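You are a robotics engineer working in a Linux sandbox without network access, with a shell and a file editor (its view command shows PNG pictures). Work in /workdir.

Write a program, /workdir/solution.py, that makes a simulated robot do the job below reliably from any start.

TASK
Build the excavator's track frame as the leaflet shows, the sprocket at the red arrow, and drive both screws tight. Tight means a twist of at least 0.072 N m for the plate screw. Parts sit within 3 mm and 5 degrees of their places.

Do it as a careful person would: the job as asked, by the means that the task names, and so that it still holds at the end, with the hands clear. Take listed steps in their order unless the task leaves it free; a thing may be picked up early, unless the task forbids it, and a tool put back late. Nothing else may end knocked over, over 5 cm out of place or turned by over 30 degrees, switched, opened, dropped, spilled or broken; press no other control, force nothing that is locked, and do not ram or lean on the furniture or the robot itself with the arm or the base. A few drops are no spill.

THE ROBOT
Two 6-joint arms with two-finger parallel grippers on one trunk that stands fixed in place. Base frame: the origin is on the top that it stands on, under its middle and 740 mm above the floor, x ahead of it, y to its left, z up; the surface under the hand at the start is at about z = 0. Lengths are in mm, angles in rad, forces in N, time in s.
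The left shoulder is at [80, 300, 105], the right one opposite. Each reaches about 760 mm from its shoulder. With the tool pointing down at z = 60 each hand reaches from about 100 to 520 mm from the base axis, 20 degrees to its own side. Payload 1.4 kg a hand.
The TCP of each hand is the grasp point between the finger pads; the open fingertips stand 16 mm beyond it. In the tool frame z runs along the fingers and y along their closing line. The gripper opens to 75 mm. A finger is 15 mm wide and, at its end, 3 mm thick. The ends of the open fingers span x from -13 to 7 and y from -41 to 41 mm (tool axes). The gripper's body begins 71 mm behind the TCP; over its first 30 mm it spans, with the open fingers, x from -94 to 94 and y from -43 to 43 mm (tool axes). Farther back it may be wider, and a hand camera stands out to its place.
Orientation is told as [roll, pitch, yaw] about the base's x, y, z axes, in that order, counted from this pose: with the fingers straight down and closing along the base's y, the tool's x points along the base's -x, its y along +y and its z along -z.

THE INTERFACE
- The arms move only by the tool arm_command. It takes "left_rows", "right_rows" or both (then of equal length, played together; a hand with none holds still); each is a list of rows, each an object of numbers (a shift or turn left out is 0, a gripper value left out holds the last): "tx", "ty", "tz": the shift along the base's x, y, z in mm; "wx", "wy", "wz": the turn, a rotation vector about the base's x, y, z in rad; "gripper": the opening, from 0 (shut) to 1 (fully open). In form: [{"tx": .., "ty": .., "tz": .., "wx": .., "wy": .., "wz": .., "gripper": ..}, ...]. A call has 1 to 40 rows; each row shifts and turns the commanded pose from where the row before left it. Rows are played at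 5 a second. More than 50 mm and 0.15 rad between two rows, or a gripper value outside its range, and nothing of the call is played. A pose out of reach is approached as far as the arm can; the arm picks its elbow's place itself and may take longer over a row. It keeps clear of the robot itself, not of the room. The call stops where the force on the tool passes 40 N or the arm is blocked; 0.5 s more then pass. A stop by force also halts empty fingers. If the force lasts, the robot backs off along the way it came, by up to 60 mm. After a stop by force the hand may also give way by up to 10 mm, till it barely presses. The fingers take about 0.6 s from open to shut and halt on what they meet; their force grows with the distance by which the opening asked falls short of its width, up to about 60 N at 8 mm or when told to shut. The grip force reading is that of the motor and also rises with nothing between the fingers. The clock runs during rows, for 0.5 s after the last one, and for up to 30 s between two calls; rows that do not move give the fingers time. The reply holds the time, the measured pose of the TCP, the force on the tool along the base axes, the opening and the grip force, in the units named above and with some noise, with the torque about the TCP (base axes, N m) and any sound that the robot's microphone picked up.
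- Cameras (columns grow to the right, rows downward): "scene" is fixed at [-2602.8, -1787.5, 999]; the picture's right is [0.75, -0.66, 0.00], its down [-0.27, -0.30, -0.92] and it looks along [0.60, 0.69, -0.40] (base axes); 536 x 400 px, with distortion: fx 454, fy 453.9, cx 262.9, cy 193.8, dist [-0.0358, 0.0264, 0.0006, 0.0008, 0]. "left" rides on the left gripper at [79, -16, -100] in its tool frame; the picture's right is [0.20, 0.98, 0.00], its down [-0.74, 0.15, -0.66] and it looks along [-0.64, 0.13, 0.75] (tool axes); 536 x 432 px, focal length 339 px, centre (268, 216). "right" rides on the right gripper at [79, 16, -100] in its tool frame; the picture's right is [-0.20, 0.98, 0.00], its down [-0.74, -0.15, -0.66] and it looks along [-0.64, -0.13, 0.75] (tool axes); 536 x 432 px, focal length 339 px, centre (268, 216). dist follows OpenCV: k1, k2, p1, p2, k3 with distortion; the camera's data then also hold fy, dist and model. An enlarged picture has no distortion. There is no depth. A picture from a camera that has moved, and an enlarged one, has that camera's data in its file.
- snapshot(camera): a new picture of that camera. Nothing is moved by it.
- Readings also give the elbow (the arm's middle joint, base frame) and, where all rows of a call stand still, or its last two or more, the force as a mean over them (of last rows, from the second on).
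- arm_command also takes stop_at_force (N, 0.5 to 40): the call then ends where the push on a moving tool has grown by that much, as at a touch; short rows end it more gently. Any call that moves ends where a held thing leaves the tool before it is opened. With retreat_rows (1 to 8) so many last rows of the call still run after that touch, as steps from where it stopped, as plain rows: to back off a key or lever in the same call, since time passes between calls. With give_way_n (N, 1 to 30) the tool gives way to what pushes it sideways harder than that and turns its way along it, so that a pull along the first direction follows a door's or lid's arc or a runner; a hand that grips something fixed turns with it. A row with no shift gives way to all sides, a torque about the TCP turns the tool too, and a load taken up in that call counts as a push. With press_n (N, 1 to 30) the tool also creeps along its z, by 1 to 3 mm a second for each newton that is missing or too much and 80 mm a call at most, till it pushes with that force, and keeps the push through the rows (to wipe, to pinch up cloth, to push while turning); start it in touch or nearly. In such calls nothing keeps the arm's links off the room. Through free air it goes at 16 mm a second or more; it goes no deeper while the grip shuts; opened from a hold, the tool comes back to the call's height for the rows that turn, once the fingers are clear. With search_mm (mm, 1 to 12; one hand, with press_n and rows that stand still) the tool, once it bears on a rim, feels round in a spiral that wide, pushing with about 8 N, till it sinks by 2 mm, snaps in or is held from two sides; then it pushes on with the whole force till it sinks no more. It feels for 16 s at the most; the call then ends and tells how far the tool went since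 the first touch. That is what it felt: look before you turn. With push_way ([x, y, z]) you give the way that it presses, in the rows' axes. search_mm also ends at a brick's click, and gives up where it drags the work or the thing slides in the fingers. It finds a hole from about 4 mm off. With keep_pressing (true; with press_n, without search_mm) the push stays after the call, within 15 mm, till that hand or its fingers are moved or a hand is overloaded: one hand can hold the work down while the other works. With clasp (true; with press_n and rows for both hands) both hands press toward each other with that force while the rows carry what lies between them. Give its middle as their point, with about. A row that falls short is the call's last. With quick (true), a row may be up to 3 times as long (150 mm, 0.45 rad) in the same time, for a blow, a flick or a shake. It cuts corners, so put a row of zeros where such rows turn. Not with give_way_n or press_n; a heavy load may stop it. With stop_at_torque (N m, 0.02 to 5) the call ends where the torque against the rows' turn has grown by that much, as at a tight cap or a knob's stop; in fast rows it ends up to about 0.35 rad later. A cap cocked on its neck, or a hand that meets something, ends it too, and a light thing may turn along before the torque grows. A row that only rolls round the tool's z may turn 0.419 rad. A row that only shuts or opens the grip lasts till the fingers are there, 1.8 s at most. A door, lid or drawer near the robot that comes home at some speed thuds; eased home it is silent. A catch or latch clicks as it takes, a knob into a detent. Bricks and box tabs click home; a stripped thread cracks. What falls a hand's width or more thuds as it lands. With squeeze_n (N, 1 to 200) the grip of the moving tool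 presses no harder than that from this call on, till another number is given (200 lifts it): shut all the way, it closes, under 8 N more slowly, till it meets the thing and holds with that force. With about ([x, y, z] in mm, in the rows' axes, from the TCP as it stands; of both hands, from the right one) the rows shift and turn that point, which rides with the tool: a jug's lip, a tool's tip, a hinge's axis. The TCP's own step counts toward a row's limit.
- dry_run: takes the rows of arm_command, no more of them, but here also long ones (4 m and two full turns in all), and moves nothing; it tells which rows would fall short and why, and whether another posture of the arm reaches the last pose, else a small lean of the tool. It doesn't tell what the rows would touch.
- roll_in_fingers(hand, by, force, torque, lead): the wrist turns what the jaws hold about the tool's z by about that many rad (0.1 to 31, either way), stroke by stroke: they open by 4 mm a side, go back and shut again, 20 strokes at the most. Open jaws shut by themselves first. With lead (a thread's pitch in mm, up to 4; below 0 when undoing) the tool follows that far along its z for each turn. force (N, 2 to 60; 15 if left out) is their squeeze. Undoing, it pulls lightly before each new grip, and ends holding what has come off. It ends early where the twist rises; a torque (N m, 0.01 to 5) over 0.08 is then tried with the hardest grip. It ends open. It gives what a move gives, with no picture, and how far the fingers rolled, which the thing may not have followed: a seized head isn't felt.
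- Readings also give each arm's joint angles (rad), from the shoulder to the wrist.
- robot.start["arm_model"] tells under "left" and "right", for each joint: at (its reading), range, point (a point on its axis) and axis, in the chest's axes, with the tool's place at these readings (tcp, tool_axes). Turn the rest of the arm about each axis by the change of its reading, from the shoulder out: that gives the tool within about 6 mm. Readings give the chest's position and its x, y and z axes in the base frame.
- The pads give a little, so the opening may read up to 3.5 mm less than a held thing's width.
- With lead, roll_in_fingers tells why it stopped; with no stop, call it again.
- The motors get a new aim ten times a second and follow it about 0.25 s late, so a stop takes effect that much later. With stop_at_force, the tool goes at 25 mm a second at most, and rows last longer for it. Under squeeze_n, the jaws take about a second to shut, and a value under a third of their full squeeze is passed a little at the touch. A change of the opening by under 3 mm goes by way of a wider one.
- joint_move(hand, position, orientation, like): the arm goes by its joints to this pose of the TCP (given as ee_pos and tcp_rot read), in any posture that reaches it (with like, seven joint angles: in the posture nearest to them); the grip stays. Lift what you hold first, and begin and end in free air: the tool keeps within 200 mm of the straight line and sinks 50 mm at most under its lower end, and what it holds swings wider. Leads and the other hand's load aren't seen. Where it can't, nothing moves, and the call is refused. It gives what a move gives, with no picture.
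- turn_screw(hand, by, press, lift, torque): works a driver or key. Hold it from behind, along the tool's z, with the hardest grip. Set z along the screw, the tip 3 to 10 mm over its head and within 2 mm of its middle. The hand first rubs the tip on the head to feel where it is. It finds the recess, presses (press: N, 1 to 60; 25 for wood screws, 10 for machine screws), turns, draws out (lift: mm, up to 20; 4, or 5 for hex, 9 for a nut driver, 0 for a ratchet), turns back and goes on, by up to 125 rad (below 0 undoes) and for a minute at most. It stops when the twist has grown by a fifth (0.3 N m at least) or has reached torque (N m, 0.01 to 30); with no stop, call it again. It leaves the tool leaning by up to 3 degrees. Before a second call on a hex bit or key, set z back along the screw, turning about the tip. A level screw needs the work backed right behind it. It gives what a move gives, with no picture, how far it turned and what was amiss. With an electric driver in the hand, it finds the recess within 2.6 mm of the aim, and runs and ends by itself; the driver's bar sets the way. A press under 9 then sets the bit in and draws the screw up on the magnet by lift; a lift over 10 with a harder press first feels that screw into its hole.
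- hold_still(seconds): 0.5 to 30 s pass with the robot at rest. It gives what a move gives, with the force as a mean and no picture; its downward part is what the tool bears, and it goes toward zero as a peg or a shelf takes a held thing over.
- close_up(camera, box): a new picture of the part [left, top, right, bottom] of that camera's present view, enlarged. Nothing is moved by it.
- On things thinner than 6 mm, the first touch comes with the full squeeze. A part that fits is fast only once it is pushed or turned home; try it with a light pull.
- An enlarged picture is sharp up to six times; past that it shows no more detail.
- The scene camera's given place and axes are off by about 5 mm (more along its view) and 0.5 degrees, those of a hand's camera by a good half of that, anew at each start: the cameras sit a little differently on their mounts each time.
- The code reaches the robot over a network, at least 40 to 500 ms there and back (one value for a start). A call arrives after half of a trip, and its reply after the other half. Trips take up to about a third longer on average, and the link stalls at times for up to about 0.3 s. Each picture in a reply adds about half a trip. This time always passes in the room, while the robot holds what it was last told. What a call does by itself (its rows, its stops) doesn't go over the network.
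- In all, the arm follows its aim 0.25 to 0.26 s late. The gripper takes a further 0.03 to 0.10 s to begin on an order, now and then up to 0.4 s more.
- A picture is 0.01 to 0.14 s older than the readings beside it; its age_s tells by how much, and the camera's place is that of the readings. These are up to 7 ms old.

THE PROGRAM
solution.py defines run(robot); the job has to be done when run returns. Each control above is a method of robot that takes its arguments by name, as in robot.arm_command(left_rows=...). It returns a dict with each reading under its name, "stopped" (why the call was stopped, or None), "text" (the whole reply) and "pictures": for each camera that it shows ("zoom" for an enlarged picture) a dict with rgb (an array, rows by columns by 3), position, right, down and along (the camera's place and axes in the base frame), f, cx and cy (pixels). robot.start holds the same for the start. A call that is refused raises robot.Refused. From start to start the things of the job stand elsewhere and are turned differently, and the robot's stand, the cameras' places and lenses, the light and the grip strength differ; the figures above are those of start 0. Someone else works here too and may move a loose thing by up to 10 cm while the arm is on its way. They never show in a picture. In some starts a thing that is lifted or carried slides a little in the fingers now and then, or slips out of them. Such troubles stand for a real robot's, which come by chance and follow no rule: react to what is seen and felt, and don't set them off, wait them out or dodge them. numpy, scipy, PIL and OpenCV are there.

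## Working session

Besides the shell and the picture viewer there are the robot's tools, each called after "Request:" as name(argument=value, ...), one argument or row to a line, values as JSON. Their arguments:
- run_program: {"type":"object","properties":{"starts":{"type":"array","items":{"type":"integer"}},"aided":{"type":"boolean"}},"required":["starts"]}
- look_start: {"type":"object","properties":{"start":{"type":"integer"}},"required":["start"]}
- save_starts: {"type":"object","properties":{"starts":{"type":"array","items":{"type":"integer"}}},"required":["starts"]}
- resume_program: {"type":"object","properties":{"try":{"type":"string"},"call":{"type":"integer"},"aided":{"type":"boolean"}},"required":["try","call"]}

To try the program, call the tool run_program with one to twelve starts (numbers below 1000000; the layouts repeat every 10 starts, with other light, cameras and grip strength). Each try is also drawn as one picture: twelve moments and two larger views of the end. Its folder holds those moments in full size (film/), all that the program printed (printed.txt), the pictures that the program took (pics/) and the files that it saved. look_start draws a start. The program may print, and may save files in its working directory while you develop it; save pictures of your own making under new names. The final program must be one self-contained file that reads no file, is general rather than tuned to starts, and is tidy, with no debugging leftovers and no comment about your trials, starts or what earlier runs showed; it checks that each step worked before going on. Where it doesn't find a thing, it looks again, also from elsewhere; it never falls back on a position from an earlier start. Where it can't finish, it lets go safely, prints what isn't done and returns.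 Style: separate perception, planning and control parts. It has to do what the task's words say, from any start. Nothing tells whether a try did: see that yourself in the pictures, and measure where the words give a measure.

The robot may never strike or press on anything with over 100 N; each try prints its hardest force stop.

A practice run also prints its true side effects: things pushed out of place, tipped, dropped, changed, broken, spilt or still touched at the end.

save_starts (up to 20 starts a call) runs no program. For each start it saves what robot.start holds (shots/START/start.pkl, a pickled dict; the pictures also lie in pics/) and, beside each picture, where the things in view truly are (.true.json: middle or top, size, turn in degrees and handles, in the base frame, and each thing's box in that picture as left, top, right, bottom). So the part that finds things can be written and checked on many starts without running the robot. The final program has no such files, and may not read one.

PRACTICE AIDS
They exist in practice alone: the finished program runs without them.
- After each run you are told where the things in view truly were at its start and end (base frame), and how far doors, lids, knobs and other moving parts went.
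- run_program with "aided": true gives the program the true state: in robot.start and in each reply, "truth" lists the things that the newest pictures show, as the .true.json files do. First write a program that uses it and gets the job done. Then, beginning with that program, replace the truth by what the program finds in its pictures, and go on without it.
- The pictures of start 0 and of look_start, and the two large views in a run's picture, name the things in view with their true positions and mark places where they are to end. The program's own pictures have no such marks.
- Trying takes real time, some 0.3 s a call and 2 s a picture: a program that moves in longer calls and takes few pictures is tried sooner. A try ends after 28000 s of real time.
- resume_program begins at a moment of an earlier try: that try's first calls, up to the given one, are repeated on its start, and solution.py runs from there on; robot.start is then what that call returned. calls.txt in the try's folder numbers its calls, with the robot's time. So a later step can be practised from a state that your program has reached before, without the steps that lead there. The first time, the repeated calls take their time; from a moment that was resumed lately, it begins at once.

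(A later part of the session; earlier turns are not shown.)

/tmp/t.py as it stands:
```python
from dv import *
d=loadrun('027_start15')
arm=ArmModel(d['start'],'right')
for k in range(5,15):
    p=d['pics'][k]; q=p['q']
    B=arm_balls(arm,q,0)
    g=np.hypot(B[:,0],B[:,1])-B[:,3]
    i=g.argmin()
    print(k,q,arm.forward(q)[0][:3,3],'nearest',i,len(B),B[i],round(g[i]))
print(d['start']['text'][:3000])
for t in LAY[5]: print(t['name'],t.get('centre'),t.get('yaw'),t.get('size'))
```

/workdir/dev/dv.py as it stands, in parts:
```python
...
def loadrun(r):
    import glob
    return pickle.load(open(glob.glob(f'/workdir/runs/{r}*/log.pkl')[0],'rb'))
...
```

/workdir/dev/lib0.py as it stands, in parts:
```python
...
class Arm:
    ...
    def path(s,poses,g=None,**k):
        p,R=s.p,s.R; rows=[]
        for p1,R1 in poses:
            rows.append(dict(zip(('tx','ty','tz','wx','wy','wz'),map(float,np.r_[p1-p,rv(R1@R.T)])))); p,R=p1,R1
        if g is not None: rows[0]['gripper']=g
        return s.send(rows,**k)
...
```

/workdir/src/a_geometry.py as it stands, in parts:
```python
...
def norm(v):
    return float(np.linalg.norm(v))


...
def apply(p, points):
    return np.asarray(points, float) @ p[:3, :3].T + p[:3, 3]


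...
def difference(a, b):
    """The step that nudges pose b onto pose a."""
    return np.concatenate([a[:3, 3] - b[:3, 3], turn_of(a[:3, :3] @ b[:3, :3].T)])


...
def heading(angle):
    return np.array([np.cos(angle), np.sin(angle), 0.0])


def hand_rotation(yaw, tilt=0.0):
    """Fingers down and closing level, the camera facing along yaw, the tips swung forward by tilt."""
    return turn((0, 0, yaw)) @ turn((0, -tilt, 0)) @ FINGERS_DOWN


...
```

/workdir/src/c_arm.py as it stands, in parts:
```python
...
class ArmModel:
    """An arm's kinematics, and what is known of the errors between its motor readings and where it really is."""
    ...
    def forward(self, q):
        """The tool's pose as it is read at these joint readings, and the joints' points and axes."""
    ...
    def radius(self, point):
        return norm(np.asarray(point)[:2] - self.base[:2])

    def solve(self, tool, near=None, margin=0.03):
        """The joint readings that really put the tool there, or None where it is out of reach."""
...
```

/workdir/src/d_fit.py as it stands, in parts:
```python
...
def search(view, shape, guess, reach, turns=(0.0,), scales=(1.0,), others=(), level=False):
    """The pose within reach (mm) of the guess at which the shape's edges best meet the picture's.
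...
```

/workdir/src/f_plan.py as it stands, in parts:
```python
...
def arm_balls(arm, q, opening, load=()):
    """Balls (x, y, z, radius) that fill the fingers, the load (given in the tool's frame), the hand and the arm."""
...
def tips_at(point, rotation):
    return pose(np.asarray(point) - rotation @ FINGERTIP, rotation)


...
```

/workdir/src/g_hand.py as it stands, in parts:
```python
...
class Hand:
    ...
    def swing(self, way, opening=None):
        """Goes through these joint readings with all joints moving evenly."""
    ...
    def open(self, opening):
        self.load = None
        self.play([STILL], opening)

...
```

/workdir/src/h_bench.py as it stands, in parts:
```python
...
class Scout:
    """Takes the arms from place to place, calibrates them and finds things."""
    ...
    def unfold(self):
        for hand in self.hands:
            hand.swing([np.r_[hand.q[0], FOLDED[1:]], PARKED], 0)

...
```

```bash
cd /workdir/dev; cp /tmp/t.py t20.py; python t20.py
```

```text
5 [ 1.   -0.29  1.5   1.48  0.96  1.9 ] [ 84.54 -23.11 340.18] nearest 36 45 [ 57.98 -63.05 464.01  26.  ] 60
6 [ 1.06 -0.22  2.16  1.43  1.06 -0.82] [  77.68 -161.76  107.93] nearest 27 45 [  57.16 -132.96  215.35   23.  ] 122
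7 [ 2.35 -0.04  2.    1.45  1.77 -0.79] [ -12.46 -135.69  118.06] nearest 28 45 [-54.78 -71.07 184.19  23.  ] 67
8 [ 2.73 -0.37  2.37  1.36  2.07 -0.32] [  18.2  -181.33  105.98] nearest 28 45 [ -27.58 -151.39  191.7    23.  ] 131
9 [ 2.42 -0.45  2.35  1.34  1.94 -0.25] [  37.63 -187.27  100.05] nearest 24 45 [  -7.03 -126.26  184.15   23.  ] 103
10 [ 2.4  -0.45  2.35  1.34  1.93 -0.24] [  37.96 -187.77   99.86] nearest 24 45 [  -4.59 -125.74  184.31   23.  ] 103
11 [ 2.4  -0.45  2.35  1.34  1.93 -0.24] [  37.96 -187.78   99.71] nearest 24 45 [  -4.71 -125.64  184.02   23.  ] 103
12 [ 2.4  -0.45  2.35  1.34  1.93 -0.24] [  37.96 -187.78   99.71] nearest 24 45 [  -4.71 -125.64  184.02   23.  ] 103
13 [ 2.4  -0.45  2.35  1.34  1.93 -0.24] [  37.96 -187.78   99.71] nearest 24 45 [  -4.71 -125.64  184.02   23.  ] 103
14 [ 0.9   0.22  1.56  1.42  1.56 -1.15] [275.79 -92.52 132.71] nearest 27 45 [200.21 -71.21 214.09  23.  ] 189
time: 0.0
left_ee_pos: [398.3, 297.2, 134.1]
left_tcp_rot: [-0.006, -0.004, 0.003]
left_contact_force: [-0.7, -0.5, -0.8]
left_torque: [-0.04, 0.01, 0.02]
left_opening: 74.9
left_grasp_force: 0.0
left_joint angles: [0.005, 0.435, 0.0, 1.257, 1.447, 1.566, 0.007]
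left_elbow: [190.9, 299.2, 345.0]
right_ee_pos: [387.2, -219.9, 132.0]
right_tcp_rot: [0.004, 0.003, 0.004]
right_contact_force: [-1.3, 0.1, -0.1]
right_torque: [0.01, -0.02, -0.01]
right_opening: 74.9
right_grasp_force: 0.1
right_joint angles: [0.211, 0.428, 0.0, 1.276, 1.44, 1.567, 0.208]
right_elbow: [187.0, -273.0, 344.9]
chest position: [0.1, -0.1, 104.9]
chest axes: [[1.0, 0.0, 0.0], [0.0, 1.0, 0.0], [0.0, 0.0, 1.0]]
track frame [35.0, -124.0, 18.0] 175.0 [268.0, 56.0, 36.0]
side plate [265.0, -63.0, 16.0] -93.0 [268.0, 56.0, 4.0]
plate screw [348.0, -279.0, 8.0] 124.0 [9.0, 9.0, 16.0]
plate screw [355.0, -380.0, 8.0] 179.0 [9.0, 9.0, 16.0]
track frame leaflet [499.0, -153.0, 133.0] -96.0 [420.0, 193.0, 265.0]
screw block [280.0, -295.0, 10.0] -90.0 [80.0, 44.0, 19.0]
box of shims [558.0, 247.0, 25.0] -88.0 [104.0, 70.0, 50.0]
box of track bolts [550.0, 383.0, 29.0] -89.0 [112.0, 70.0, 58.0]
electric cross screwdriver [207.0, -445.0, 159.0] -65.0 [42.0, 42.0, 134.0]
tool block [225.0, -482.0, 35.0] -65.0 [190.0, 70.0, 70.0]
cross screwdriver [243.0, -520.0, 101.0] -65.0 [32.0, 28.0, 190.0]
axle bush [-64.0, 56.0, 12.0] 50.0 [19.0, 19.0, 23.0]
axle bush [69.0, 132.0, 12.0] -142.0 [19.0, 19.0, 23.0]
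idler wheel [158.0, -281.0, 10.0] 49.0 [53.0, 53.0, 20.0]
carrier roller [179.0, -49.0, 12.0] -147.0 [16.0, 16.0, 23.0]
carrier roller [197.0, -101.0, 12.0] -174.0 [16.0, 16.0, 23.0]
plate rest [265.0, -63.0, 7.0] -93.0 [120.0, 40.0, 14.0]
drive sprocket [132.0, 27.0, 10.0] 165.0 [58.0, 58.0, 20.0]
track roller [316.0, 129.0, 12.0] 151.0 [24.0, 24.0, 23.0]
track roller [189.0, 206.0, 12.0] -93.0 [24.0, 24.0, 23.0]
track roller [100.0, -455.0, 12.0] 114.0 [24.0, 24.0, 23.0]
track roller [111.0, -393.0, 12.0] -113.0 [24.0, 24.0, 23.0]
way bar (green end pushed in: it drives in; red: o [202.0, -447.0, 108.0] None None
```

View /workdir/runs/028_start5/pics/000_scene.png

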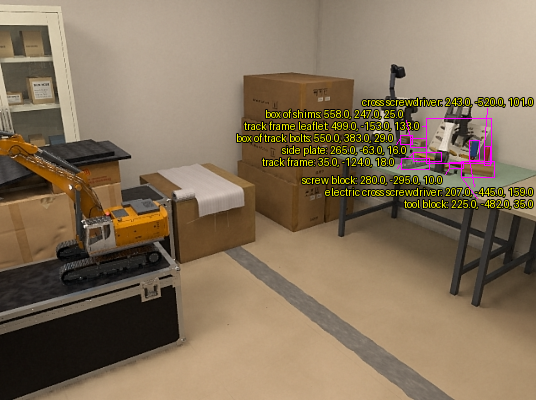

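```bash
cd /workdir; cat > solution.py <<'E'
import sys; sys.path.insert(0,'/workdir/dev')
from dv import *
def run(robot):
    S=Scout(robot); S.unfold(); H=S.hands[0]; arm=H.arm; arm.errors=np.zeros(30); out=[]
    rng=np.random.default_rng(1); t=time.time()
    def probe(qs):
        R=[H.read]+[arm.forward(q)[0] for q in qs]
        rows=[dict(zip(ROW_KEYS,map(float,difference(b,a)))) for a,b in zip(R,R[1:])]
        try: r=robot.dry_run(right_rows=rows); txt=r['text']
        except robot.Refused as e: txt='REFUSED '+str(e)
        return txt
    H.swing([FOLDED+(0.5,0,0,0,0,0)],30)
    while len(out)<420:
        mast=len(out)>=300
        az=rng.uniform(1.2,2.4) if mast else rng.uniform(-1.2,2.2)
        yaw=rng.uniform(-2.1,2.1); tilt=rng.choice([0,0,0,0.3,-0.3,0.6,-0.6]); z=rng.choice([10,40,75,130])
        rs=np.arange(170,400,7.) if mast else np.arange(240,20,-7.)
        qs=[]; q=None
        for r in rs:
            q=arm.solve(tips_at(arm.base+r*heading(az)+z*UP,hand_rotation(az+yaw,tilt)),q)
            if q is None: break
            qs.append(q)
        if len(qs)<4: continue
        lead=[H.q+(qs[0]-H.q)*s for s in (0.2,0.4,0.6,0.8)]
        qs=(lead+qs)[:40]
        txt=probe(qs); out.append(dict(az=az,yaw=yaw,tilt=tilt,z=z,qs=qs,txt=txt,mast=mast))
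        if len(out)%60==1: print(len(out),time.time()-t,az,yaw,tilt,z,len(qs),txt[:500])
    pickle.dump(dict(start=robot.start,out=out),open('log.pkl','wb'))
E
```

```text
(no output)
```

Request:
run_program(
  starts=[5],
  aided=true,
)

```text
start 5: the program ran to its end; ended at 107 s after 423 calls; force stops 0; side effects: none; picture: runs/029_start5/film.png
truly, at the start (base frame, mm): track frame middle [35.0, -124.0, 18.0], turned 175.0 degrees; side plate middle [265.0, -63.0, 16.0], turned -93.0 degrees; plate screw middle [348.0, -279.0, 8.0], turned 124.0 degrees; plate screw middle [355.0, -380.0, 8.0], turned 179.0 degrees; track frame leaflet middle [499.0, -153.0, 133.0], turned -96.0 degrees; screw block middle [280.0, -295.0, 10.0], turned -90.0 degrees; box of shims middle [558.0, 247.0, 25.0], turned -88.0 degrees; box of track bolts middle [550.0, 383.0, 29.0], turned -89.0 degrees; electric cross screwdriver middle [207.0, -445.0, 159.0], turned -65.0 degrees; tool block middle [225.0, -482.0, 35.0], turned -65.0 degrees; cross screwdriver middle [243.0, -520.0, 101.0], turned -65.0 degrees
truly, at the end (base frame, mm): track frame middle [35.0, -124.0, 18.0], turned 175.0 degrees; track roller middle [316.0, 129.0, 12.0], turned 151.0 degrees; side plate middle [265.0, -63.0, 16.0], turned -93.0 degrees; electric cross screwdriver middle [207.0, -445.0, 159.0], turned -65.0 degrees; screw block middle [280.0, -295.0, 10.0], turned -90.0 degrees; track frame leaflet middle [499.0, -153.0, 133.0], turned -96.0 degrees; cross screwdriver middle [243.0, -520.0, 101.0], turned -65.0 degrees; tool block middle [225.0, -482.0, 35.0], turned -65.0 degrees; box of track bolts middle [550.0, 383.0, 29.0], turned -89.0 degrees
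1 2.373727321624756 0.5401935239808731 1.8919475245689283 0.0 10 36 right hand would fall short: row 23, 24, 25, 26, 27, 28, 29, 30, 31, 32, 33, 34, 35, 36 (row 23: the arm would meet the robot's body; short by 5.0 mm and 0.0 rad; no clear posture reaches the last pose from here)
61 25.316685438156128 1.4312406116693588 0.1227357920475125 0.6 75 28 right hand would fall short: row 9, 10, 11, 12, 13, 14, 15, 16, 17, 18, 19, 20, 21, 22, 23, 24, 25, 26, 27, 28 (row 9: the arm would meet the robot's body; short by 10.0 mm and 0.0 rad; no clear posture reaches the last pose from here)
121 49.060304164886475 -0.8881698937447249 -1.2180167789507568 0.6 130 15 every row is in reach
181 74.32854056358337 -0.018145803791035586 -1.7523827931552072 0.3 75 24 every row is in reach
241 97.33459830284119 0.8599614611638924 -1.1967873742708182 -0.6 75 34 right hand would fall short: row 29, 30, 31, 32, 33, 34 (row 29: the arm would meet the robot's body; short by 9.0 mm and 0.0 rad; no clear posture reaches the last pose from here)
301 120.9611337184906 1.5632483630922807 1.058101998299922 0.6 10 37 right hand would fall short: row 22, 23, 24, 25, 26, 27, 28, 29, 30, 31, 32, 33, 34, 35, 36, 37 (row 22: the arm would meet the robot's body; short by 6.0 mm and 0.0 rad; another posture of the arm reaches the last pose)
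361 150.17259335517883 1.2880940002986392 0.07778841339846343 -0.3 10 31 every row is in reach
```

```bash
cd /workdir/dev; cat > t21.py <<'E'
from dv import *
import re,collections
d=loadrun('029'); arm=ArmModel(d['start'],'right'); arm.errors=np.zeros(30)
why=collections.Counter(); S=[]
for o in d['out']:
    m=re.search(r'\(row (\d+): ([^;]*);',o['txt'])
    why[m.group(2) if m else o['txt'][:50]]+=1
    if o['txt'].startswith('REF'): continue
    n=int(m.group(1))-1 if m else len(o['qs'])
    o['n']=n; o['why']=m and m.group(2)
    if m and 'body' in m.group(2) and n>4: S.append(o)
print(why,len(S))
rows=[]
for o in S:
    q=o['qs'][o['n']]; B=arm_balls(arm,q,30); T,P,_=arm.forward(q)
    hand=B[:-7]
    gb=np.hypot(hand[:,0]-arm.base[0],hand[:,1]-arm.base[1])-hand[:,3]
    gm=np.hypot(B[:,0],B[:,1])-B[:,3]
    rows.append((o['mast'],o['az'],o['yaw'],o['tilt'],o['z'],arm.radius(apply(T,FINGERTIP)),gb.min(),gb.argmin(),hand[gb.argmin(),2],gm.min(),gm.argmin(),B[gm.argmin(),2],*q[1:4]))
R=np.array(rows,float)
R=R[np.lexsort((R[:,2],R[:,4],R[:,3],R[:,0]))]
for r in R[::3]: print(' '.join(f'{x:6.1f}' for x in r))
E
python t21.py
```

```text
Counter({"the arm would meet the robot's body": 314, 'every row is in reach': 106}) 238
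   0.0    0.3   -2.1   -0.6   10.0  114.0   15.8   28.0   79.4  233.6   39.0  363.2   -0.2    2.7    1.1
   0.0   -0.2   -0.6   -0.6   10.0   51.0   24.9   36.0  155.3  295.5   39.0  368.5    0.1    2.5    1.2
   0.0   -0.8   -0.1   -0.6   10.0   72.0   52.6   36.0  155.3  316.3   38.0  261.2    0.2    2.4    1.2
   0.0    0.6    0.7   -0.6   10.0   86.0   58.5   37.0  155.3  143.9   27.0   59.0    0.2    2.4    1.2
   0.0   -0.4    1.1   -0.6   10.0   93.0   58.4   37.0  155.3  258.6   27.0   59.0    0.1    2.4    1.2
   0.0   -0.7   -0.9   -0.6   40.0   79.0   47.4   36.0  185.3  293.3   39.0  369.0    0.0    2.4    1.3
   0.0    0.5    1.2   -0.6   40.0   86.0   50.6   37.0  185.3  109.8   43.0  228.6   -0.0    2.4    1.3
   0.0   -0.7    2.0   -0.6   40.0  107.0   19.8   31.0  109.4  257.4   34.0  165.1   -0.3    2.6    1.2
   0.0    0.1    1.1   -0.6   75.0   72.0   38.6   37.0  220.3  184.8   27.0  124.0   -0.1    2.3    1.5
   0.0    1.3   -0.6   -0.3   10.0  107.0   43.9   36.0  150.9  116.6   27.0   85.4   -0.1    2.4    1.1
   0.0    0.7    1.8   -0.3   10.0  135.0   48.2   31.0   96.0  114.0   44.0  165.8   -0.3    2.6    1.0
   0.0    0.8   -1.0   -0.3   40.0   79.0   27.1   36.0  180.9  209.2   37.0  180.9   -0.3    2.5    1.3
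   0.0    0.0   -0.2   -0.3   40.0   86.0   22.2   36.0  180.9  258.7   39.0  363.9   -0.2    2.4    1.3
   0.0   -0.1    0.4   -0.3   40.0  100.0   35.6   37.0  180.9  264.8   39.0  365.8   -0.2    2.4    1.2
   0.0    0.2    0.7   -0.3   40.0  100.0   38.6   37.0  180.9  212.4   27.0  115.4   -0.2    2.4    1.2
   0.0    0.1   -1.6   -0.3   75.0   86.0   23.7   28.0  161.0  183.1   39.0  336.1   -0.5    2.4    1.4
   0.0   -0.8    0.7   -0.3   75.0   79.0   18.9   37.0  215.9  237.8   39.0  355.7   -0.3    2.3    1.4
   0.0    0.8    1.4   -0.3   75.0   79.0   34.0   31.0  161.0  102.6   44.0  226.7   -0.5    2.4    1.4
   0.0    0.1   -2.0    0.0   10.0  114.0   18.0   24.0  105.0  231.0   39.0  311.1   -0.7    2.7    1.2
   0.0    1.5   -1.6    0.0   10.0  142.0   57.8   28.0  105.0  108.0   37.0  134.0   -0.4    2.6    1.0
   0.0   -0.5   -0.7    0.0   10.0   86.0   17.9   36.0  134.0  183.9   39.0  327.7   -0.6    2.6    1.1
   0.0    0.6   -0.0    0.0   10.0  156.0   54.8   36.0  134.0  194.7   31.0  105.0   -0.2    2.4    0.9
   0.0    0.8    0.0    0.0   10.0  156.0   55.0   37.0  134.0  165.9   31.0  105.0   -0.2    2.4    0.9
   0.0   -0.6    0.5    0.0   10.0  149.0   52.4   37.0  134.0  238.7   39.0  361.1   -0.2    2.4    0.9
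   0.0    0.9    1.0    0.0   10.0  107.0   49.1   37.0  134.0  156.9   44.0  192.4   -0.5    2.6    1.0
   0.0    0.7    1.6    0.0   10.0  114.0   32.0   31.0  105.0  170.0   44.0  192.4   -0.6    2.6    1.1
   0.0    1.1    1.8    0.0   10.0  142.0   55.0   31.0  105.0  117.6   24.0  105.0   -0.5    2.6    1.0
   0.0   -0.7    2.0    0.0   10.0  114.0   17.1   27.0  105.0  223.4   39.0  310.5   -0.7    2.7    1.2
   0.0    0.3   -1.5    0.0   40.0  100.0   19.6   28.0  135.0  204.5   36.0  164.0   -0.7    2.5    1.3
   0.0   -0.5   -1.1    0.0   40.0  100.0   45.5   28.0  135.0  168.9   39.0  326.8   -0.6    2.5    1.2
   0.0   -0.7   -0.2    0.0   40.0  107.0    4.2   36.0  164.0  195.1   39.0  341.3   -0.5    2.5    1.2
   0.0    1.3    0.6    0.0   40.0  128.0   42.3   37.0  164.0   94.0   44.0  222.4   -0.4    2.4    1.1
   0.0   -0.6    0.9    0.0   40.0   93.0   37.5   37.0  164.0  221.6   39.0  325.1   -0.6    2.5    1.2
   0.0    1.0    1.3    0.0   40.0  107.0   39.6   31.0  135.0  133.4   44.0  222.4   -0.6    2.5    1.2
   0.0    0.3    1.6    0.0   40.0  100.0   18.8   31.0  135.0  222.8   32.0  148.0   -0.7    2.5    1.3
   0.0    1.0    1.9    0.0   40.0  114.0   26.9   27.0  135.0  134.7   24.0  135.0   -0.7    2.5    1.3
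   0.0   -1.1   -1.6    0.0   75.0   86.0    2.6   28.0  170.0  113.6   39.0  301.2   -0.7    2.4    1.5
   0.0    1.6   -1.4    0.0   75.0   86.0   18.0   28.0  170.0  136.3   31.0  170.0   -0.7    2.4    1.4
   0.0   -0.8   -1.2    0.0   75.0   86.0   29.7   28.0  170.0  132.0   39.0  314.6   -0.7    2.4    1.4
   0.0    0.4   -0.9    0.0   75.0   86.0   28.5   36.0  199.0  206.7   37.0  199.0   -0.6    2.4    1.4
   0.0   -0.7   -0.3    0.0   75.0   72.0  -14.6   36.0  199.0  158.9   39.0  317.3   -0.6    2.4    1.4
   0.0    0.6    0.4    0.0   75.0  100.0    5.7   37.0  199.0  174.3   27.0  170.0   -0.5    2.3    1.3
   0.0    0.4    1.3    0.0   75.0   86.0   23.7   31.0  170.0  208.5   27.0  170.0   -0.7    2.4    1.4
   0.0   -0.9    1.9    0.0   75.0  100.0   11.8   27.0  170.0  199.1   39.0  301.1   -0.7    2.4    1.5
   0.0   -0.2   -0.5    0.3   10.0  121.0   15.2   36.0  106.0  238.4   37.0  106.0   -0.7    2.7    0.9
   0.0    1.1    0.0    0.3   10.0  198.0   63.8   37.0  106.0   97.0   27.0  116.1   -0.4    2.5    0.7
   0.0   -1.1    1.1    0.3   10.0  121.0   38.4   31.0  105.5  131.8   39.0  315.5   -0.6    2.6    1.0
   0.0    0.9   -1.0    0.3   40.0  107.0   27.9   28.0  135.5  161.2   37.0  136.0   -0.7    2.6    1.2
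   0.0   -0.8   -0.5    0.3   40.0  100.0   11.8   36.0  136.0  161.1   39.0  276.8   -0.9    2.6    1.2
   0.0    0.0    0.2    0.3   40.0  184.0   48.2   37.0  136.0  263.2   39.0  341.5   -0.5    2.4    0.9
   0.0    0.9   -0.5    0.3   75.0   86.0   17.3   36.0  171.0  170.3   31.0  170.5   -0.9    2.5    1.3
   0.0   -0.3    0.2    0.3   75.0  163.0   28.0   37.0  171.0  232.9   39.0  327.7   -0.6    2.4    1.1
   0.0    1.0   -0.6    0.6   10.0  170.0   56.9   36.0   69.4  129.1   31.0   97.4   -0.7    2.7    0.7
   0.0   -1.2    0.6    0.6   10.0  226.0   98.0   37.0   69.4  173.4   39.0  344.1   -0.4    2.6    0.5
   0.0   -0.5   -0.1    0.6   40.0  212.0   52.5   36.0   99.4  201.9   39.0  310.8   -0.7    2.6    0.6
   0.0    1.2    0.2    0.6   40.0  219.0   60.7   37.0   99.4   99.5   27.0  147.8   -0.6    2.6    0.6
   0.0    0.7    0.8    0.6   40.0  128.0   35.8   31.0  127.4  217.1   27.0  147.8   -0.8    2.6    1.2
   0.0   -0.3   -0.9    0.6   75.0  107.0   11.0   28.0  162.4  212.7   36.0  134.4   -0.8    2.5    1.5
   0.0   -0.2   -0.1    0.6   75.0  198.0   38.7   36.0  134.4  258.6   39.0  297.6   -0.8    2.5    0.8
   0.0   -1.1    1.1    0.6   75.0  107.0   10.6   31.0  162.4  137.8   39.0  308.0   -0.7    2.4    1.5
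   1.0    1.8    1.9   -0.3   10.0  240.0  139.5   27.0   85.4   20.6   36.0  150.9   -0.1    2.4    0.8
   1.0    1.6    2.0   -0.3   40.0  233.0  126.2   27.0  115.4    9.4   28.0  126.0   -0.2    2.4    1.0
   1.0    1.9   -2.0   -0.3  130.0  261.0  156.8   24.0  205.4    8.0   31.0  216.0   -0.1    1.9    1.3
   1.0    2.2   -1.5    0.0   10.0  198.0  116.7   28.0  105.0   51.1   44.0  192.4   -0.2    2.4    0.9
   1.0    1.6   -0.1    0.0   10.0  184.0   81.7   36.0  134.0   25.4   44.0  192.4   -0.1    2.3    0.9
   1.0    1.6   -0.3    0.0   40.0  233.0  131.3   36.0  164.0  -19.9   27.0  135.0    0.0    2.1    1.0
   1.0    1.9   -0.5    0.0   75.0  198.0   99.6   36.0  199.0   -9.6   44.0  257.4   -0.1    2.1    1.2
   1.0    2.0   -1.5    0.0  130.0  254.0  172.3   28.0  225.0  -18.6   44.0  312.4   -0.0    1.8    1.4
   1.0    2.1   -0.5    0.0  130.0  177.0   81.0   36.0  254.0   44.3   44.0  312.4   -0.2    1.9    1.4
   1.0    2.1    0.1    0.0  130.0  184.0   80.9   37.0  254.0   40.0   24.0  225.0   -0.2    1.9    1.4
   1.0    2.2    1.9    0.0  130.0  275.0  178.5   27.0  225.0   24.0   37.0  254.0   -0.0    1.8    1.4
   1.0    2.0    1.8    0.3   40.0  205.0  117.0   27.0  146.1   32.9   36.0  136.0   -0.2    2.3    1.2
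   1.0    1.5   -1.1    0.3   75.0  303.0  218.8   28.0  170.5    1.0   35.0  192.8    0.1    1.9    1.1
   1.0    1.6    1.0    0.3   75.0  254.0  171.9   31.0  170.5    8.8   32.0  197.7   -0.1    2.1    1.1
   1.0    2.1   -1.2    0.3  130.0  226.0  140.4   28.0  225.5   52.1   32.0  252.7   -0.2    1.9    1.4
   1.0    2.3    0.7    0.3  130.0  352.0  236.8   37.0  226.0   41.6   36.0  226.0    0.2    1.5    1.2
   1.0    1.8   -1.3    0.6   10.0  233.0  141.9   28.0   97.4   21.4   27.0  117.8   -0.1    2.3    0.9
   1.0    2.1    1.4    0.6   10.0  205.0  117.3   31.0   97.4   23.8   44.0  181.1   -0.1    2.4    1.0
   1.0    1.3   -1.4    0.6   75.0  247.0  159.1   28.0  162.4   10.3   37.0  134.4   -0.1    2.1    1.2
   1.0    2.0    0.7    0.6  130.0  254.0  135.9   37.0  189.4   -7.4   24.0  237.8   -0.4    2.1    1.0
```

```bash
cd /workdir/dev; cat > t22.py <<'E'
from dv import *
import re,collections
from scipy.optimize import least_squares
d=loadrun('029'); arm=ArmModel(d['start'],'right'); arm.errors=np.zeros(30)
Q=[];kind=[]
for o in d['out']:
    m=re.search(r'\(row (\d+): ([^;]*); short by ([\d.]+) mm',o['txt'])
    n=int(m.group(1))-1 if m else len(o['qs'])
    if m and n<=4: continue
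    if m:
        Q.append(o['qs'][n]*0.5+0.5*o['qs'][n-1]); kind.append(2 if o['mast'] else 1)
    for k in range(n-2,3,-4): Q.append(o['qs'][k]); kind.append(0)
kind=np.array(kind); F=[arm.forward(q) for q in Q]; T=np.array([f[0] for f in F]); P=np.array([f[1] for f in F]); AX=np.array([f[2] for f in F])
print(len(Q),np.bincount(kind)); print(arm.points,arm.rest)
def seg(c,a,b):
    ab=(b-a)[:,None]; t=np.clip(((c-a[:,None])*ab).sum(2)/(ab**2).sum(2),0,1)
    return np.linalg.norm(c-a[:,None]-t[...,None]*ab,axis=2)
def parts(x):
    hb=np.array([(x[0],x[1],x[2],x[3]),(x[4],x[5],x[6],x[7]),(x[4],-x[5],x[6],x[7]),(x[8],x[9],x[10],x[11]),(x[8],-x[9],x[10],x[11]),(0,15,0,x[12]),(0,-15,0,x[12]),(-43,0,-118,x[13]),(-43,0,-165,x[14]),(x[21],x[22],x[23],x[24])])
    c=np.einsum('nij,kj->nki',T[:,:3,:3],hb[:,:3])+T[:,None,:3,3]
    b=np.tile(arm.base,(len(T),1))
    g=[seg(c,b,b+UP*x[15])-x[16]-hb[:,3], seg(c,P[:,1],P[:,2])-x[17]-hb[:,3], np.linalg.norm(c-P[:,1][:,None],axis=2)-x[18]-hb[:,3], np.hypot(c[...,0]-x[20],c[...,1])-x[19]-hb[:,3]]
    return np.array(g)
def gap(x): return parts(x).min((0,2))
x0=np.array([76,14,-108,26, -52,62,-79,23, -16,62,-79,23, 10,44,40, 70,35,30,35,30,0, 25,0,-115,24.])
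def res(x):
    g=gap(x); return np.r_[np.where(kind>0,g,np.minimum(g,0)),0.15*(x-x0)]
r=least_squares(res,x0,loss='soft_l1',f_scale=3); x=r.x; print(x); g=gap(x)
for k in (1,2): print(k,np.percentile(g[kind==k],[0,5,25,50,75,95,100]))
print('free',np.percentile(g[kind==0],[0,1,5,25]))
G=parts(x)
print(collections.Counter(np.unravel_index(G[:,i].argmin(),(4,G.shape[2])) for i in np.where(kind>0)[0]))
for i in np.where((kind>0)&(abs(g)>8))[0]: print(kind[i],round(g[i]),Q[i],T[i,:3,3],[int(a) for a in np.unravel_index(G[:,i].argmin(),(4,G.shape[2]))])
E
python t22.py
```

```text
1773 [1535  179   59]
[[  60.  -299.8   64.2]
 [  79.5 -295.6  105.1]
 [ 186.3 -272.7  345.5]
 [ 431.5 -220.1  372.3]
 [ 470.  -211.8  298.3]
 [ 431.3 -220.   263. ]] [0.21 0.43 1.28 1.44 1.57 0.21]
[  85.6    19.42 -118.49   19.99  -62.56  105.57  -63.1   -13.85   -2.91   35.1   -66.44   20.46   20.61   66.07   47.03   55.32   48.43   37.95   34.66   21.64  -26.19    8.82  -39.39 -166.35
   34.25]
1 [-13.46  -7.68  -2.8    0.18   4.98  22.44  48.99]
2 [-34.97 -20.56  -2.42   5.21  14.06  25.92  40.18]
free [-26.04  -4.3    3.07  24.06]
Counter({(np.int64(1), np.int64(0)): 64, (np.int64(3), np.int64(7)): 32, (np.int64(1), np.int64(4)): 28, (np.int64(1), np.int64(3)): 23, (np.int64(1), np.int64(6)): 19, (np.int64(1), np.int64(7)): 15, (np.int64(3), np.int64(9)): 11, (np.int64(1), np.int64(5)): 8, (np.int64(1), np.int64(1)): 6, (np.int64(1), np.int64(9)): 6, (np.int64(0), np.int64(6)): 6, (np.int64(3), np.int64(0)): 6, (np.int64(3), np.int64(1)): 4, (np.int64(3), np.int64(2)): 4, (np.int64(3), np.int64(3)): 3, (np.int64(1), np.int64(2)): 1, (np.int64(3), np.int64(8)): 1, (np.int64(3), np.int64(5)): 1})
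1 10 [ 1.25 -0.61  2.5   1.21  1.87  1.44] [ 106.15 -185.2    55.31] [1, 4]
1 14 [ 0.83 -0.55  2.49  1.19  1.57  1.22] [ 108.27 -185.05   56.03] [1, 4]
1 12 [ 1.46  0.54  1.84  1.36  1.61 -0.05] [  89.76 -105.57   23.22] [3, 1]
1 16 [ 1.31 -0.59  2.62  0.95  1.82  0.99] [ 100.58 -170.25   25.32] [1, 9]
1 15 [-0.97 -0.47  2.58  1.03  1.57  0.41] [ 132.21 -373.94   26.03] [1, 4]
1 -9 [-0.27 -0.66  2.66  1.14  1.57  1.63] [ 176.76 -286.79   26.03] [1, 7]
1 10 [ 1.53  0.22  2.3   1.19  1.77 -0.3 ] [ 109.33 -193.8    23.22] [1, 0]
1 19 [ 0.69 -0.35  2.61  1.01  1.3   1.13] [  92.21 -166.26   25.3 ] [1, 7]
1 9 [ 0.73 -0.94  2.54  1.01  1.87  0.47] [ 185.17 -228.74   88.23] [1, 0]
1 28 [-1.86 -0.05  2.57  0.98  1.07  0.91] [ 136.48 -428.81   23.2 ] [1, 9]
1 -10 [-0.35 -0.66  2.66  1.14  1.57 -1.65] [ 147.46 -378.24   26.03] [1, 7]
1 9 [-0.42 -0.73  2.42  1.45  1.57  1.39] [ 156.39 -295.62   91.02] [1, 6]
1 9 [-1.36 -0.5   2.6   1.05  1.57  1.49] [ 129.87 -419.37   26.03] [1, 2]
1 8 [-1.26  0.04  2.37  1.31  1.38  0.28] [ 124.7  -359.64   53.22] [0, 6]
1 -11 [-0.21 -0.66  2.66  1.14  1.57 -1.32] [ 143.42 -361.04   26.03] [1, 7]
1 49 [ 1.03 -0.11  2.31  1.22  1.44  0.43] [  88.24 -175.08   55.31] [0, 6]
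1 22 [ 1.35 -0.33  2.6   1.01  1.84 -1.1 ] [ 163.72 -209.47   25.3 ] [1, 7]
1 17 [-1.75 -0.3   2.45  1.21  1.36  0.77] [ 106.05 -408.83   55.3 ] [1, 4]
1 25 [-1.38  0.11  2.29  1.32  1.39  0.27] [ 117.7  -385.22   53.22] [0, 6]
1 26 [ 1.06 -0.08  2.41  1.09  1.48  0.3 ] [  89.12 -189.11   25.31] [1, 0]
1 -8 [ 0.48 -0.14  2.34  1.24  1.63 -0.2 ] [ 163.   -267.85   55.31] [1, 0]
1 9 [ 1.12 -0.48  2.58  1.03  1.57 -0.7 ] [ 131.78 -215.81   26.03] [1, 3]
1 15 [ 1.22 -0.37  2.62  1.03  1.84 -1.08] [ 171.28 -231.71   25.3 ] [1, 7]
1 30 [ 1.47 -0.47  2.56  1.03  1.87  1.51] [  82.31 -156.6    25.32] [1, 7]
1 -8 [-0.33 -0.5   2.33  1.31  1.57 -0.29] [ 152.93 -345.34   91.03] [1, 0]
1 -12 [-0.4  -0.02  2.43  1.32  1.41  0.23] [ 126.28 -289.07   53.21] [0, 6]
1 17 [ 1.59 -0.68  2.53  1.07  1.78  0.74] [  63.04 -171.92   55.32] [1, 4]
1 21 [ 1.54 -0.52  2.48  1.18  1.57 -1.24] [ 105.21 -176.33   56.03] [1, 3]
1 13 [ 1.37 -0.46  2.58  1.03  1.57 -1.48] [ 130.99 -172.81   26.03] [1, 1]
1 -13 [-0.62  0.08  2.47  1.18  1.47  0.15] [ 120.17 -314.65   23.22] [0, 6]
1 13 [-1.3  -0.1   2.3   1.24  1.53  0.14] [ 103.17 -406.45   55.31] [1, 0]
1 32 [-1.82  0.03  2.37  1.26  1.25  0.52] [ 108.14 -409.6    53.21] [1, 4]
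1 35 [ 1.68 -0.06  2.39  0.98  1.82 -0.99] [ 118.97 -128.69   25.3 ] [3, 7]
1 45 [-1.37 -0.42  2.62  0.5   1.16 -0.7 ] [ 143.51 -505.51   23.24] [1, 0]
1 32 [ 1.16 -0.42  2.56  1.01  1.57  1.3 ] [  76.56 -155.26   26.03] [1, 7]
1 -8 [ 0.11 -0.15  2.34  1.24  1.64 -0.22] [ 167.4  -308.77   55.31] [1, 0]
1 -8 [ 0.56 -0.65  2.66  1.13  1.57 -1.27] [ 162.36 -284.63   26.03] [1, 7]
2 40 [ 1.34 -0.    2.27  0.68  1.   -1.23] [ 70.   -18.8   23.23] [3, 7]
2 11 [ 2.24  0.19  1.52  1.19  1.38 -0.65] [-157.77  -32.51  145.31] [3, 9]
2 -20 [ 2.35 -0.04  1.78  1.4   1.57 -1.74] [-98.12 -79.1  146.02] [3, 0]
2 12 [ 1.47 -0.07  2.05  1.21  0.97 -1.67] [ 26.44 -53.11  88.22] [3, 7]
2 9 [ 2.12 -0.08  2.34  0.92  2.17  1.64] [ -5.23 -81.85  23.22] [3, 7]
2 13 [ 1.85 -0.22  2.16  1.21  1.57  1.07] [ -28.72 -126.72   91.02] [3, 7]
2 -8 [ 2.18  0.02  1.93  1.23  1.27 -1.66] [-101.77  -81.44   90.31] [3, 0]
2 -25 [ 1.77 -0.07  1.81  1.4   1.57  0.44] [ -0.02 -92.83 146.02] [3, 7]
2 -11 [ 1.6  -0.07  2.06  1.24  2.17  1.72] [109.25 -62.58  88.22] [3, 0]
2 26 [ 2.11 -0.18  1.91  1.42  1.57  0.23] [ -41.87 -150.8   146.02] [3, 7]
2 24 [ 1.59 -0.1   2.33  0.92  1.57  0.05] [  54.08 -119.4    26.03] [3, 7]
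2 -34 [ 1.83 -0.05  1.79  1.4   1.57  1.3 ] [-43.84 -71.84 146.02] [3, 7]
2 11 [ 2.05 -0.2   2.12  1.31  1.86  1.9 ] [ -30.57 -110.58   90.31] [3, 1]
2 20 [1.43 0.27 2.07 1.25 1.16 0.68] [  -5.52 -106.38   53.21] [3, 3]
2 26 [ 2.12 -0.18  1.91  1.42  1.57 -0.11] [ -30.07 -143.38  146.02] [3, 7]
2 28 [ 2.01 -0.19  2.4   0.93  1.57  1.25] [ -58.22 -145.36   26.03] [3, 7]
2 15 [ 1.55 -0.03  2.26  0.91  1.57  1.17] [ 25.21 -72.95  26.02] [3, 3]
2 11 [ 1.96 -0.2   1.92  1.42  1.57 -0.47] [  10.14 -126.33  146.02] [3, 7]
2 16 [ 1.44 -0.06  2.2   0.75  2.12  1.11] [150.75 -27.    53.23] [3, 0]
2 20 [ 2.   -0.22  1.94  1.42  1.57  0.41] [ -28.06 -150.31  146.02] [3, 7]
2 26 [ 2.09 -0.21  1.93  1.42  1.57  0.12] [ -29.9  -151.41  146.02] [3, 7]
2 13 [ 2.22  0.25  1.67  0.98  1.4  -0.61] [-161.61  -17.8    90.31] [3, 9]
2 21 [ 2.06 -0.2   1.92  1.42  1.57  1.08] [ -66.51 -142.97  146.02] [3, 7]
2 -16 [ 2.24 -0.04  1.98  1.28  1.28 -1.85] [-101.73 -107.08   90.31] [3, 0]
2 15 [ 1.98 -0.21  1.93  1.42  1.57 -0.26] [   0.88 -136.69  146.02] [3, 7]
2 -10 [1.61 0.13 1.92 1.37 1.45 0.4 ] [  14.61 -106.7    90.31] [3, 7]
2 26 [ 1.75 -0.15  2.4   1.    0.98 -1.77] [ -30.95 -121.47   23.22] [3, 7]
2 9 [ 2.2  -0.07  2.39  0.84  1.87 -1.52] [  6.2  -71.19  25.3 ] [3, 9]
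2 15 [ 2.1  -0.22  1.92  1.36  1.86  1.28] [ -45.94 -105.83  145.31] [3, 7]
2 9 [ 1.55 -0.02  2.28  1.05  0.99 -1.88] [  9.52 -83.29  23.22] [3, 2]
2 20 [ 1.55 -0.02  2.25  0.91  1.57 -1.1 ] [104.33 -74.62  26.02] [3, 7]
2 -35 [ 1.81 -0.08  1.8   1.29  1.84  1.11] [  3.77 -43.55 145.31] [3, 7]
```

```bash
cd /workdir/dev; cat > t22.py <<'E'
from dv import *
import re,collections
from scipy.optimize import least_squares
d=loadrun('029'); arm=ArmModel(d['start'],'right'); arm.errors=np.zeros(30)
Q=[];kind=[]
for o in d['out']:
    m=re.search(r'\(row (\d+): ([^;]*); short by ([\d.]+) mm',o['txt'])
    n=int(m.group(1))-1 if m else len(o['qs'])
    if m and n<=4: continue
    if m:
        Q.append(o['qs'][n]*0.5+0.5*o['qs'][n-1]); kind.append(2 if o['mast'] else 1)
    for k in range(n-2,3,-3): Q.append(o['qs'][k]); kind.append(0)
kind=np.array(kind); F=[arm.forward(q) for q in Q]; T=np.array([f[0] for f in F]); P=np.array([f[1] for f in F]); AX=np.array([f[2] for f in F])
Q=np.array(Q)
B=np.array([arm_balls(arm,q,30) for q in Q])
def seg(c,a,b):
    ab=(b-a)[:,None]; t=np.clip(((c-a[:,None])*ab).sum(2)/(ab**2).sum(2),0,1)
    return np.linalg.norm(c-a[:,None]-t[...,None]*ab,axis=2)
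gm=np.hypot(B[...,0],B[...,1])-B[...,3]
print('mast'); 
for i in sorted(np.where(kind==2)[0],key=lambda i:gm[i].argmin()):
    k=gm[i].argmin(); print(k,round(gm[i,k]),B[i,k].round(),Q[i])
print('free min mast gap by ball',{k:round(gm[kind==0][:,k].min()) for k in range(24,45)})
gu=seg(B[:,:38,:3],P[:,1],P[:,2])-B[:,:38,3]
b=np.tile(arm.base,(len(T),1)); gb=seg(B[:,:38,:3],b,b+70*UP)-B[:,:38,3]
print('free min upper gap by ball',{k:round(gu[kind==0][:,k].min()) for k in range(38)})
print('free min base gap by ball',{k:round(gb[kind==0][:,k].min()) for k in range(38)})
g=np.minimum(gu.min(1),gb.min(1)-10)
print(np.percentile(g[kind==1],[0,5,25,50,75,90,95,100]),np.percentile(g[kind==0],[0,1,5,10,25]))
E
python t22.py
```

```text
mast
24 8 [ 29.   9. 183.  23.] [ 1.47 -0.07  2.05  1.21  0.97 -1.67]
24 21 [-19. -40. 170.  23.] [ 1.95 -0.22  2.16  1.21  1.57 -1.06]
24 59 [  1. -82. 225.  23.] [ 2.11 -0.18  1.91  1.42  1.57  0.23]
24 20 [ -7. -43. 205.  23.] [ 1.98 -0.19  2.    1.46  1.84 -1.13]
24 43 [-13. -64. 225.  23.] [ 2.12 -0.18  1.91  1.42  1.57 -0.11]
24 24 [ 11. -45. 225.  23.] [ 1.96 -0.2   1.92  1.42  1.57 -0.47]
24 -4 [ -0. -19. 238.  23.] [ 1.76 -0.37  2.09  1.02  1.11 -0.82]
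24 57 [  7. -79. 225.  23.] [ 2.09 -0.21  1.93  1.42  1.57  0.12]
24 17 [-14. -37. 146.  23.] [ 1.85 -0.29  2.33  0.94  1.31 -1.03]
24 37 [ 17. -57. 225.  23.] [ 1.98 -0.21  1.93  1.42  1.57 -0.26]
24 0 [ -3. -23. 118.  23.] [ 1.55 -0.02  2.28  1.05  0.99 -1.88]
27 -19 [  3.  -3. 135.  23.] [1.57 0.04 2.07 1.04 1.57 0.29]
27 23 [-36. -28. 118.  23.] [ 2.12 -0.08  2.34  0.92  2.17  1.64]
27 24 [-15. -45. 181.  23.] [ 2.05 -0.2   2.12  1.31  1.86  1.9 ]
27 -13 [ 10.  -2. 115.  23.] [1.52 0.26 1.91 1.27 1.52 0.17]
27 -6 [ 11. -13. 105.  23.] [ 1.68 -0.08  2.3   0.91  1.57  1.13]
27 0 [-16. -16. 150.  23.] [1.61 0.13 1.92 1.37 1.45 0.4 ]
27 20 [ -4. -43. 105.  23.] [ 1.77 -0.19  2.4   0.93  1.57  1.27]
28 13 [ -9. -35. 126.  23.] [ 2.01 -0.19  2.36  0.96  1.87 -1.6 ]
28 11 [ -9. -32. 161.  23.] [ 2.05 -0.17  2.2   1.16  1.87 -1.4 ]
28 7 [-14. -26.  96.  23.] [ 2.02 -0.09  2.41  0.82  1.87 -1.56]
31 -1 [  3. -22. 109.  23.] [1.43 0.27 2.07 1.25 1.16 0.68]
31 -3 [ 17.  -9. 105.  23.] [ 1.55 -0.03  2.26  0.91  1.57  1.17]
31 4 [ 26.   9. 170.  23.] [ 1.59 -0.08  2.04  1.18  1.57  1.55]
31 9 [ 31.   3. 216.  23.] [ 1.5  -0.14  1.95  1.32  1.27  1.59]
32 42 [ 68. -18. 136.  28.] [ 1.34 -0.    2.27  0.68  1.   -1.23]
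32 20 [  5. -48. 256.  28.] [ 1.81 -0.45  2.17  0.83  1.62  0.08]
32 55 [-46. -69. 198.  28.] [ 2.17 -0.02  1.96  1.27  1.86  1.8 ]
32 12 [ 18. -36. 198.  28.] [ 1.59 -0.14  2.07  1.06  1.31 -1.07]
32 48 [-74. -17. 136.  28.] [2.21 0.24 1.99 0.95 2.17 1.63]
32 55 [-21. -80. 253.  28.] [ 2.1  -0.22  1.92  1.36  1.86  1.28]
35 4 [ 13. -25. 193.  24.] [1.57 0.06 1.88 1.08 1.85 1.16]
36 41 [-53. -42. 226.  26.] [ 2.24  0.19  1.52  1.19  1.38 -0.65]
36 58 [-35. -76. 226.  26.] [ 2.21  0.1   1.63  1.14  1.44 -0.45]
36 36 [ 48. -40. 136.  26.] [ 1.97 -0.2   2.27  1.16  1.28 -1.86]
36 -14 [-11.   6. 134.  26.] [ 2.19  0.17  2.04  0.93  1.57 -1.4 ]
36 40 [-57. -34. 171.  26.] [ 2.22  0.25  1.67  0.98  1.4  -0.61]
36 24 [ 33. -37. 151.  26.] [ 2.2  -0.07  2.39  0.84  1.87 -1.52]
37 24 [-43. -25. 254.  26.] [ 2.35 -0.04  1.78  1.4   1.57 -1.74]
37 2 [-13. -25. 171.  26.] [ 2.18  0.02  1.93  1.23  1.27 -1.66]
37 14 [-13. -38. 134.  26.] [ 1.6  -0.07  2.06  1.24  2.17  1.72]
37 26 [ 27. -44.  99.  26.] [ 1.44 -0.06  2.2   0.75  2.12  1.11]
37 16 [-29. -31. 171.  26.] [ 2.24 -0.04  1.98  1.28  1.28 -1.85]
44 20 [ -8. -58. 257.  38.] [ 1.85 -0.22  2.16  1.21  1.57  1.07]
44 -4 [ 10. -32. 231.  38.] [ 1.76 -0.14  2.21  0.98  1.86  1.28]
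44 -26 [  3. -11. 312.  38.] [ 1.77 -0.07  1.81  1.4   1.57  0.44]
44 27 [ 55. -36. 192.  38.] [ 1.59 -0.1   2.33  0.92  1.57  0.05]
44 -18 [-16. -11. 312.  38.] [ 1.83 -0.05  1.79  1.4   1.57  1.3 ]
44 52 [-43. -79. 192.  38.] [ 2.01 -0.19  2.4   0.93  1.57  1.25]
44 51 [-47. -75. 187.  38.] [ 2.01 -0.16  2.41  0.86  0.97 -1.51]
44 18 [  9. -56. 273.  38.] [ 1.78 -0.31  2.21  0.96  1.46 -0.35]
44 46 [-45. -70. 312.  38.] [ 2.   -0.22  1.94  1.42  1.57  0.41]
44 -6 [  3. -32. 257.  38.] [ 1.78 -0.13  2.09  1.19  1.57  0.38]
44 37 [-39. -65. 317.  38.] [ 1.97 -0.21  1.91  1.45  1.27 -1.59]
44 56 [-60. -72. 312.  38.] [ 2.06 -0.2   1.92  1.42  1.57  1.08]
44 15 [ 53.   6. 257.  38.] [ 1.59 -0.01  1.97  1.18  1.57 -0.54]
44 27 [ 16. -63. 181.  38.] [ 1.75 -0.15  2.4   1.    0.98 -1.77]
44 30 [ 67. -14. 192.  38.] [ 1.55 -0.02  2.25  0.91  1.57 -1.1 ]
44 -23 [-11. -10. 322.  38.] [ 1.81 -0.08  1.8   1.29  1.84  1.11]
free min mast gap by ball {24: -6, 25: 25, 26: -3, 27: -17, 28: -8, 29: 27, 30: 7, 31: -15, 32: 13, 33: -2, 34: 2, 35: 13, 36: -19, 37: -21, 38: 160, 39: 73, 40: 71, 41: 39, 42: 18, 43: 2, 44: -19}
free min upper gap by ball {0: 63, 1: 60, 2: 64, 3: 61, 4: 58, 5: 58, 6: 57, 7: 55, 8: 50, 9: 49, 10: 48, 11: 46, 12: 63, 13: 59, 14: 65, 15: 62, 16: 56, 17: 61, 18: 58, 19: 55, 20: 54, 21: 49, 22: 45, 23: 47, 24: 11, 25: 52, 26: 51, 27: 10, 28: 19, 29: 52, 30: 49, 31: 9, 32: 68, 33: 58, 34: 78, 35: 36, 36: 8, 37: 31}
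free min base gap by ball {0: 58, 1: 53, 2: 68, 3: 62, 4: 57, 5: 76, 6: 69, 7: 63, 8: 75, 9: 67, 10: 68, 11: 66, 12: 72, 13: 70, 14: 78, 15: 75, 16: 72, 17: 81, 18: 78, 19: 77, 20: 78, 21: 77, 22: 69, 23: 71, 24: 37, 25: 74, 26: 77, 27: 40, 28: 28, 29: 68, 30: 75, 31: 38, 32: 95, 33: 80, 34: 109, 35: 71, 36: 35, 37: 58}
[ -1.29   9.33  21.81  32.29  40.2   44.26  47.72 148.8 ] [ 8.36 20.24 36.4  46.34 68.17]
```

```bash
cd /workdir; cat > solution.py <<'E'
import sys; sys.path.insert(0,'/workdir/dev')
from dv import *
import re
def run(robot):
    S=Scout(robot); S.unfold(); H=S.hands[0]; arm=H.arm; arm.errors=np.zeros(30); out=[]
    def probe(qs):
        R=[H.read]+[arm.forward(q)[0] for q in qs]
        rows=[dict(zip(ROW_KEYS,map(float,difference(b,a)))) for a,b in zip(R,R[1:])]
        return robot.dry_run(right_rows=rows)['text']
    H.swing([FOLDED+(0.7,0,0,0,0,0)],30)
    for z in (15,40,75,150,250):
      for r in (110,130,150,170,190,210,230):
        line=[]
        for yaw in (-1.9,-1.4,-0.9,-0.45,0,0.45,0.9,1.4,1.9):
            qs=[]; q=None; azs=np.linspace(0.7,2.45,36)
            for az in azs:
                q=arm.solve(tips_at(arm.base+r*heading(az)+z*UP,hand_rotation(az+yaw,0)),q)
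                if q is None: break
                qs.append(q)
            if len(qs)<4: line.append('  -  '); continue
            qs=[H.q+(qs[0]-H.q)*s for s in (0.2,0.4,0.6,0.8)]+qs
            txt=probe(qs); out.append(dict(r=r,yaw=yaw,z=z,qs=qs,txt=txt))
            m=re.search(r'\(row (\d+):',txt); n=int(m.group(1))-1 if m else None
            line.append(' ok  ' if n is None else 'self ' if n<=4 else f'{azs[n-4]:.2f} ')
        print(z,r,' '.join(line))
    pickle.dump(dict(start=robot.start,out=out),open('log.pkl','wb'))
E
```

```text
(no output)
```

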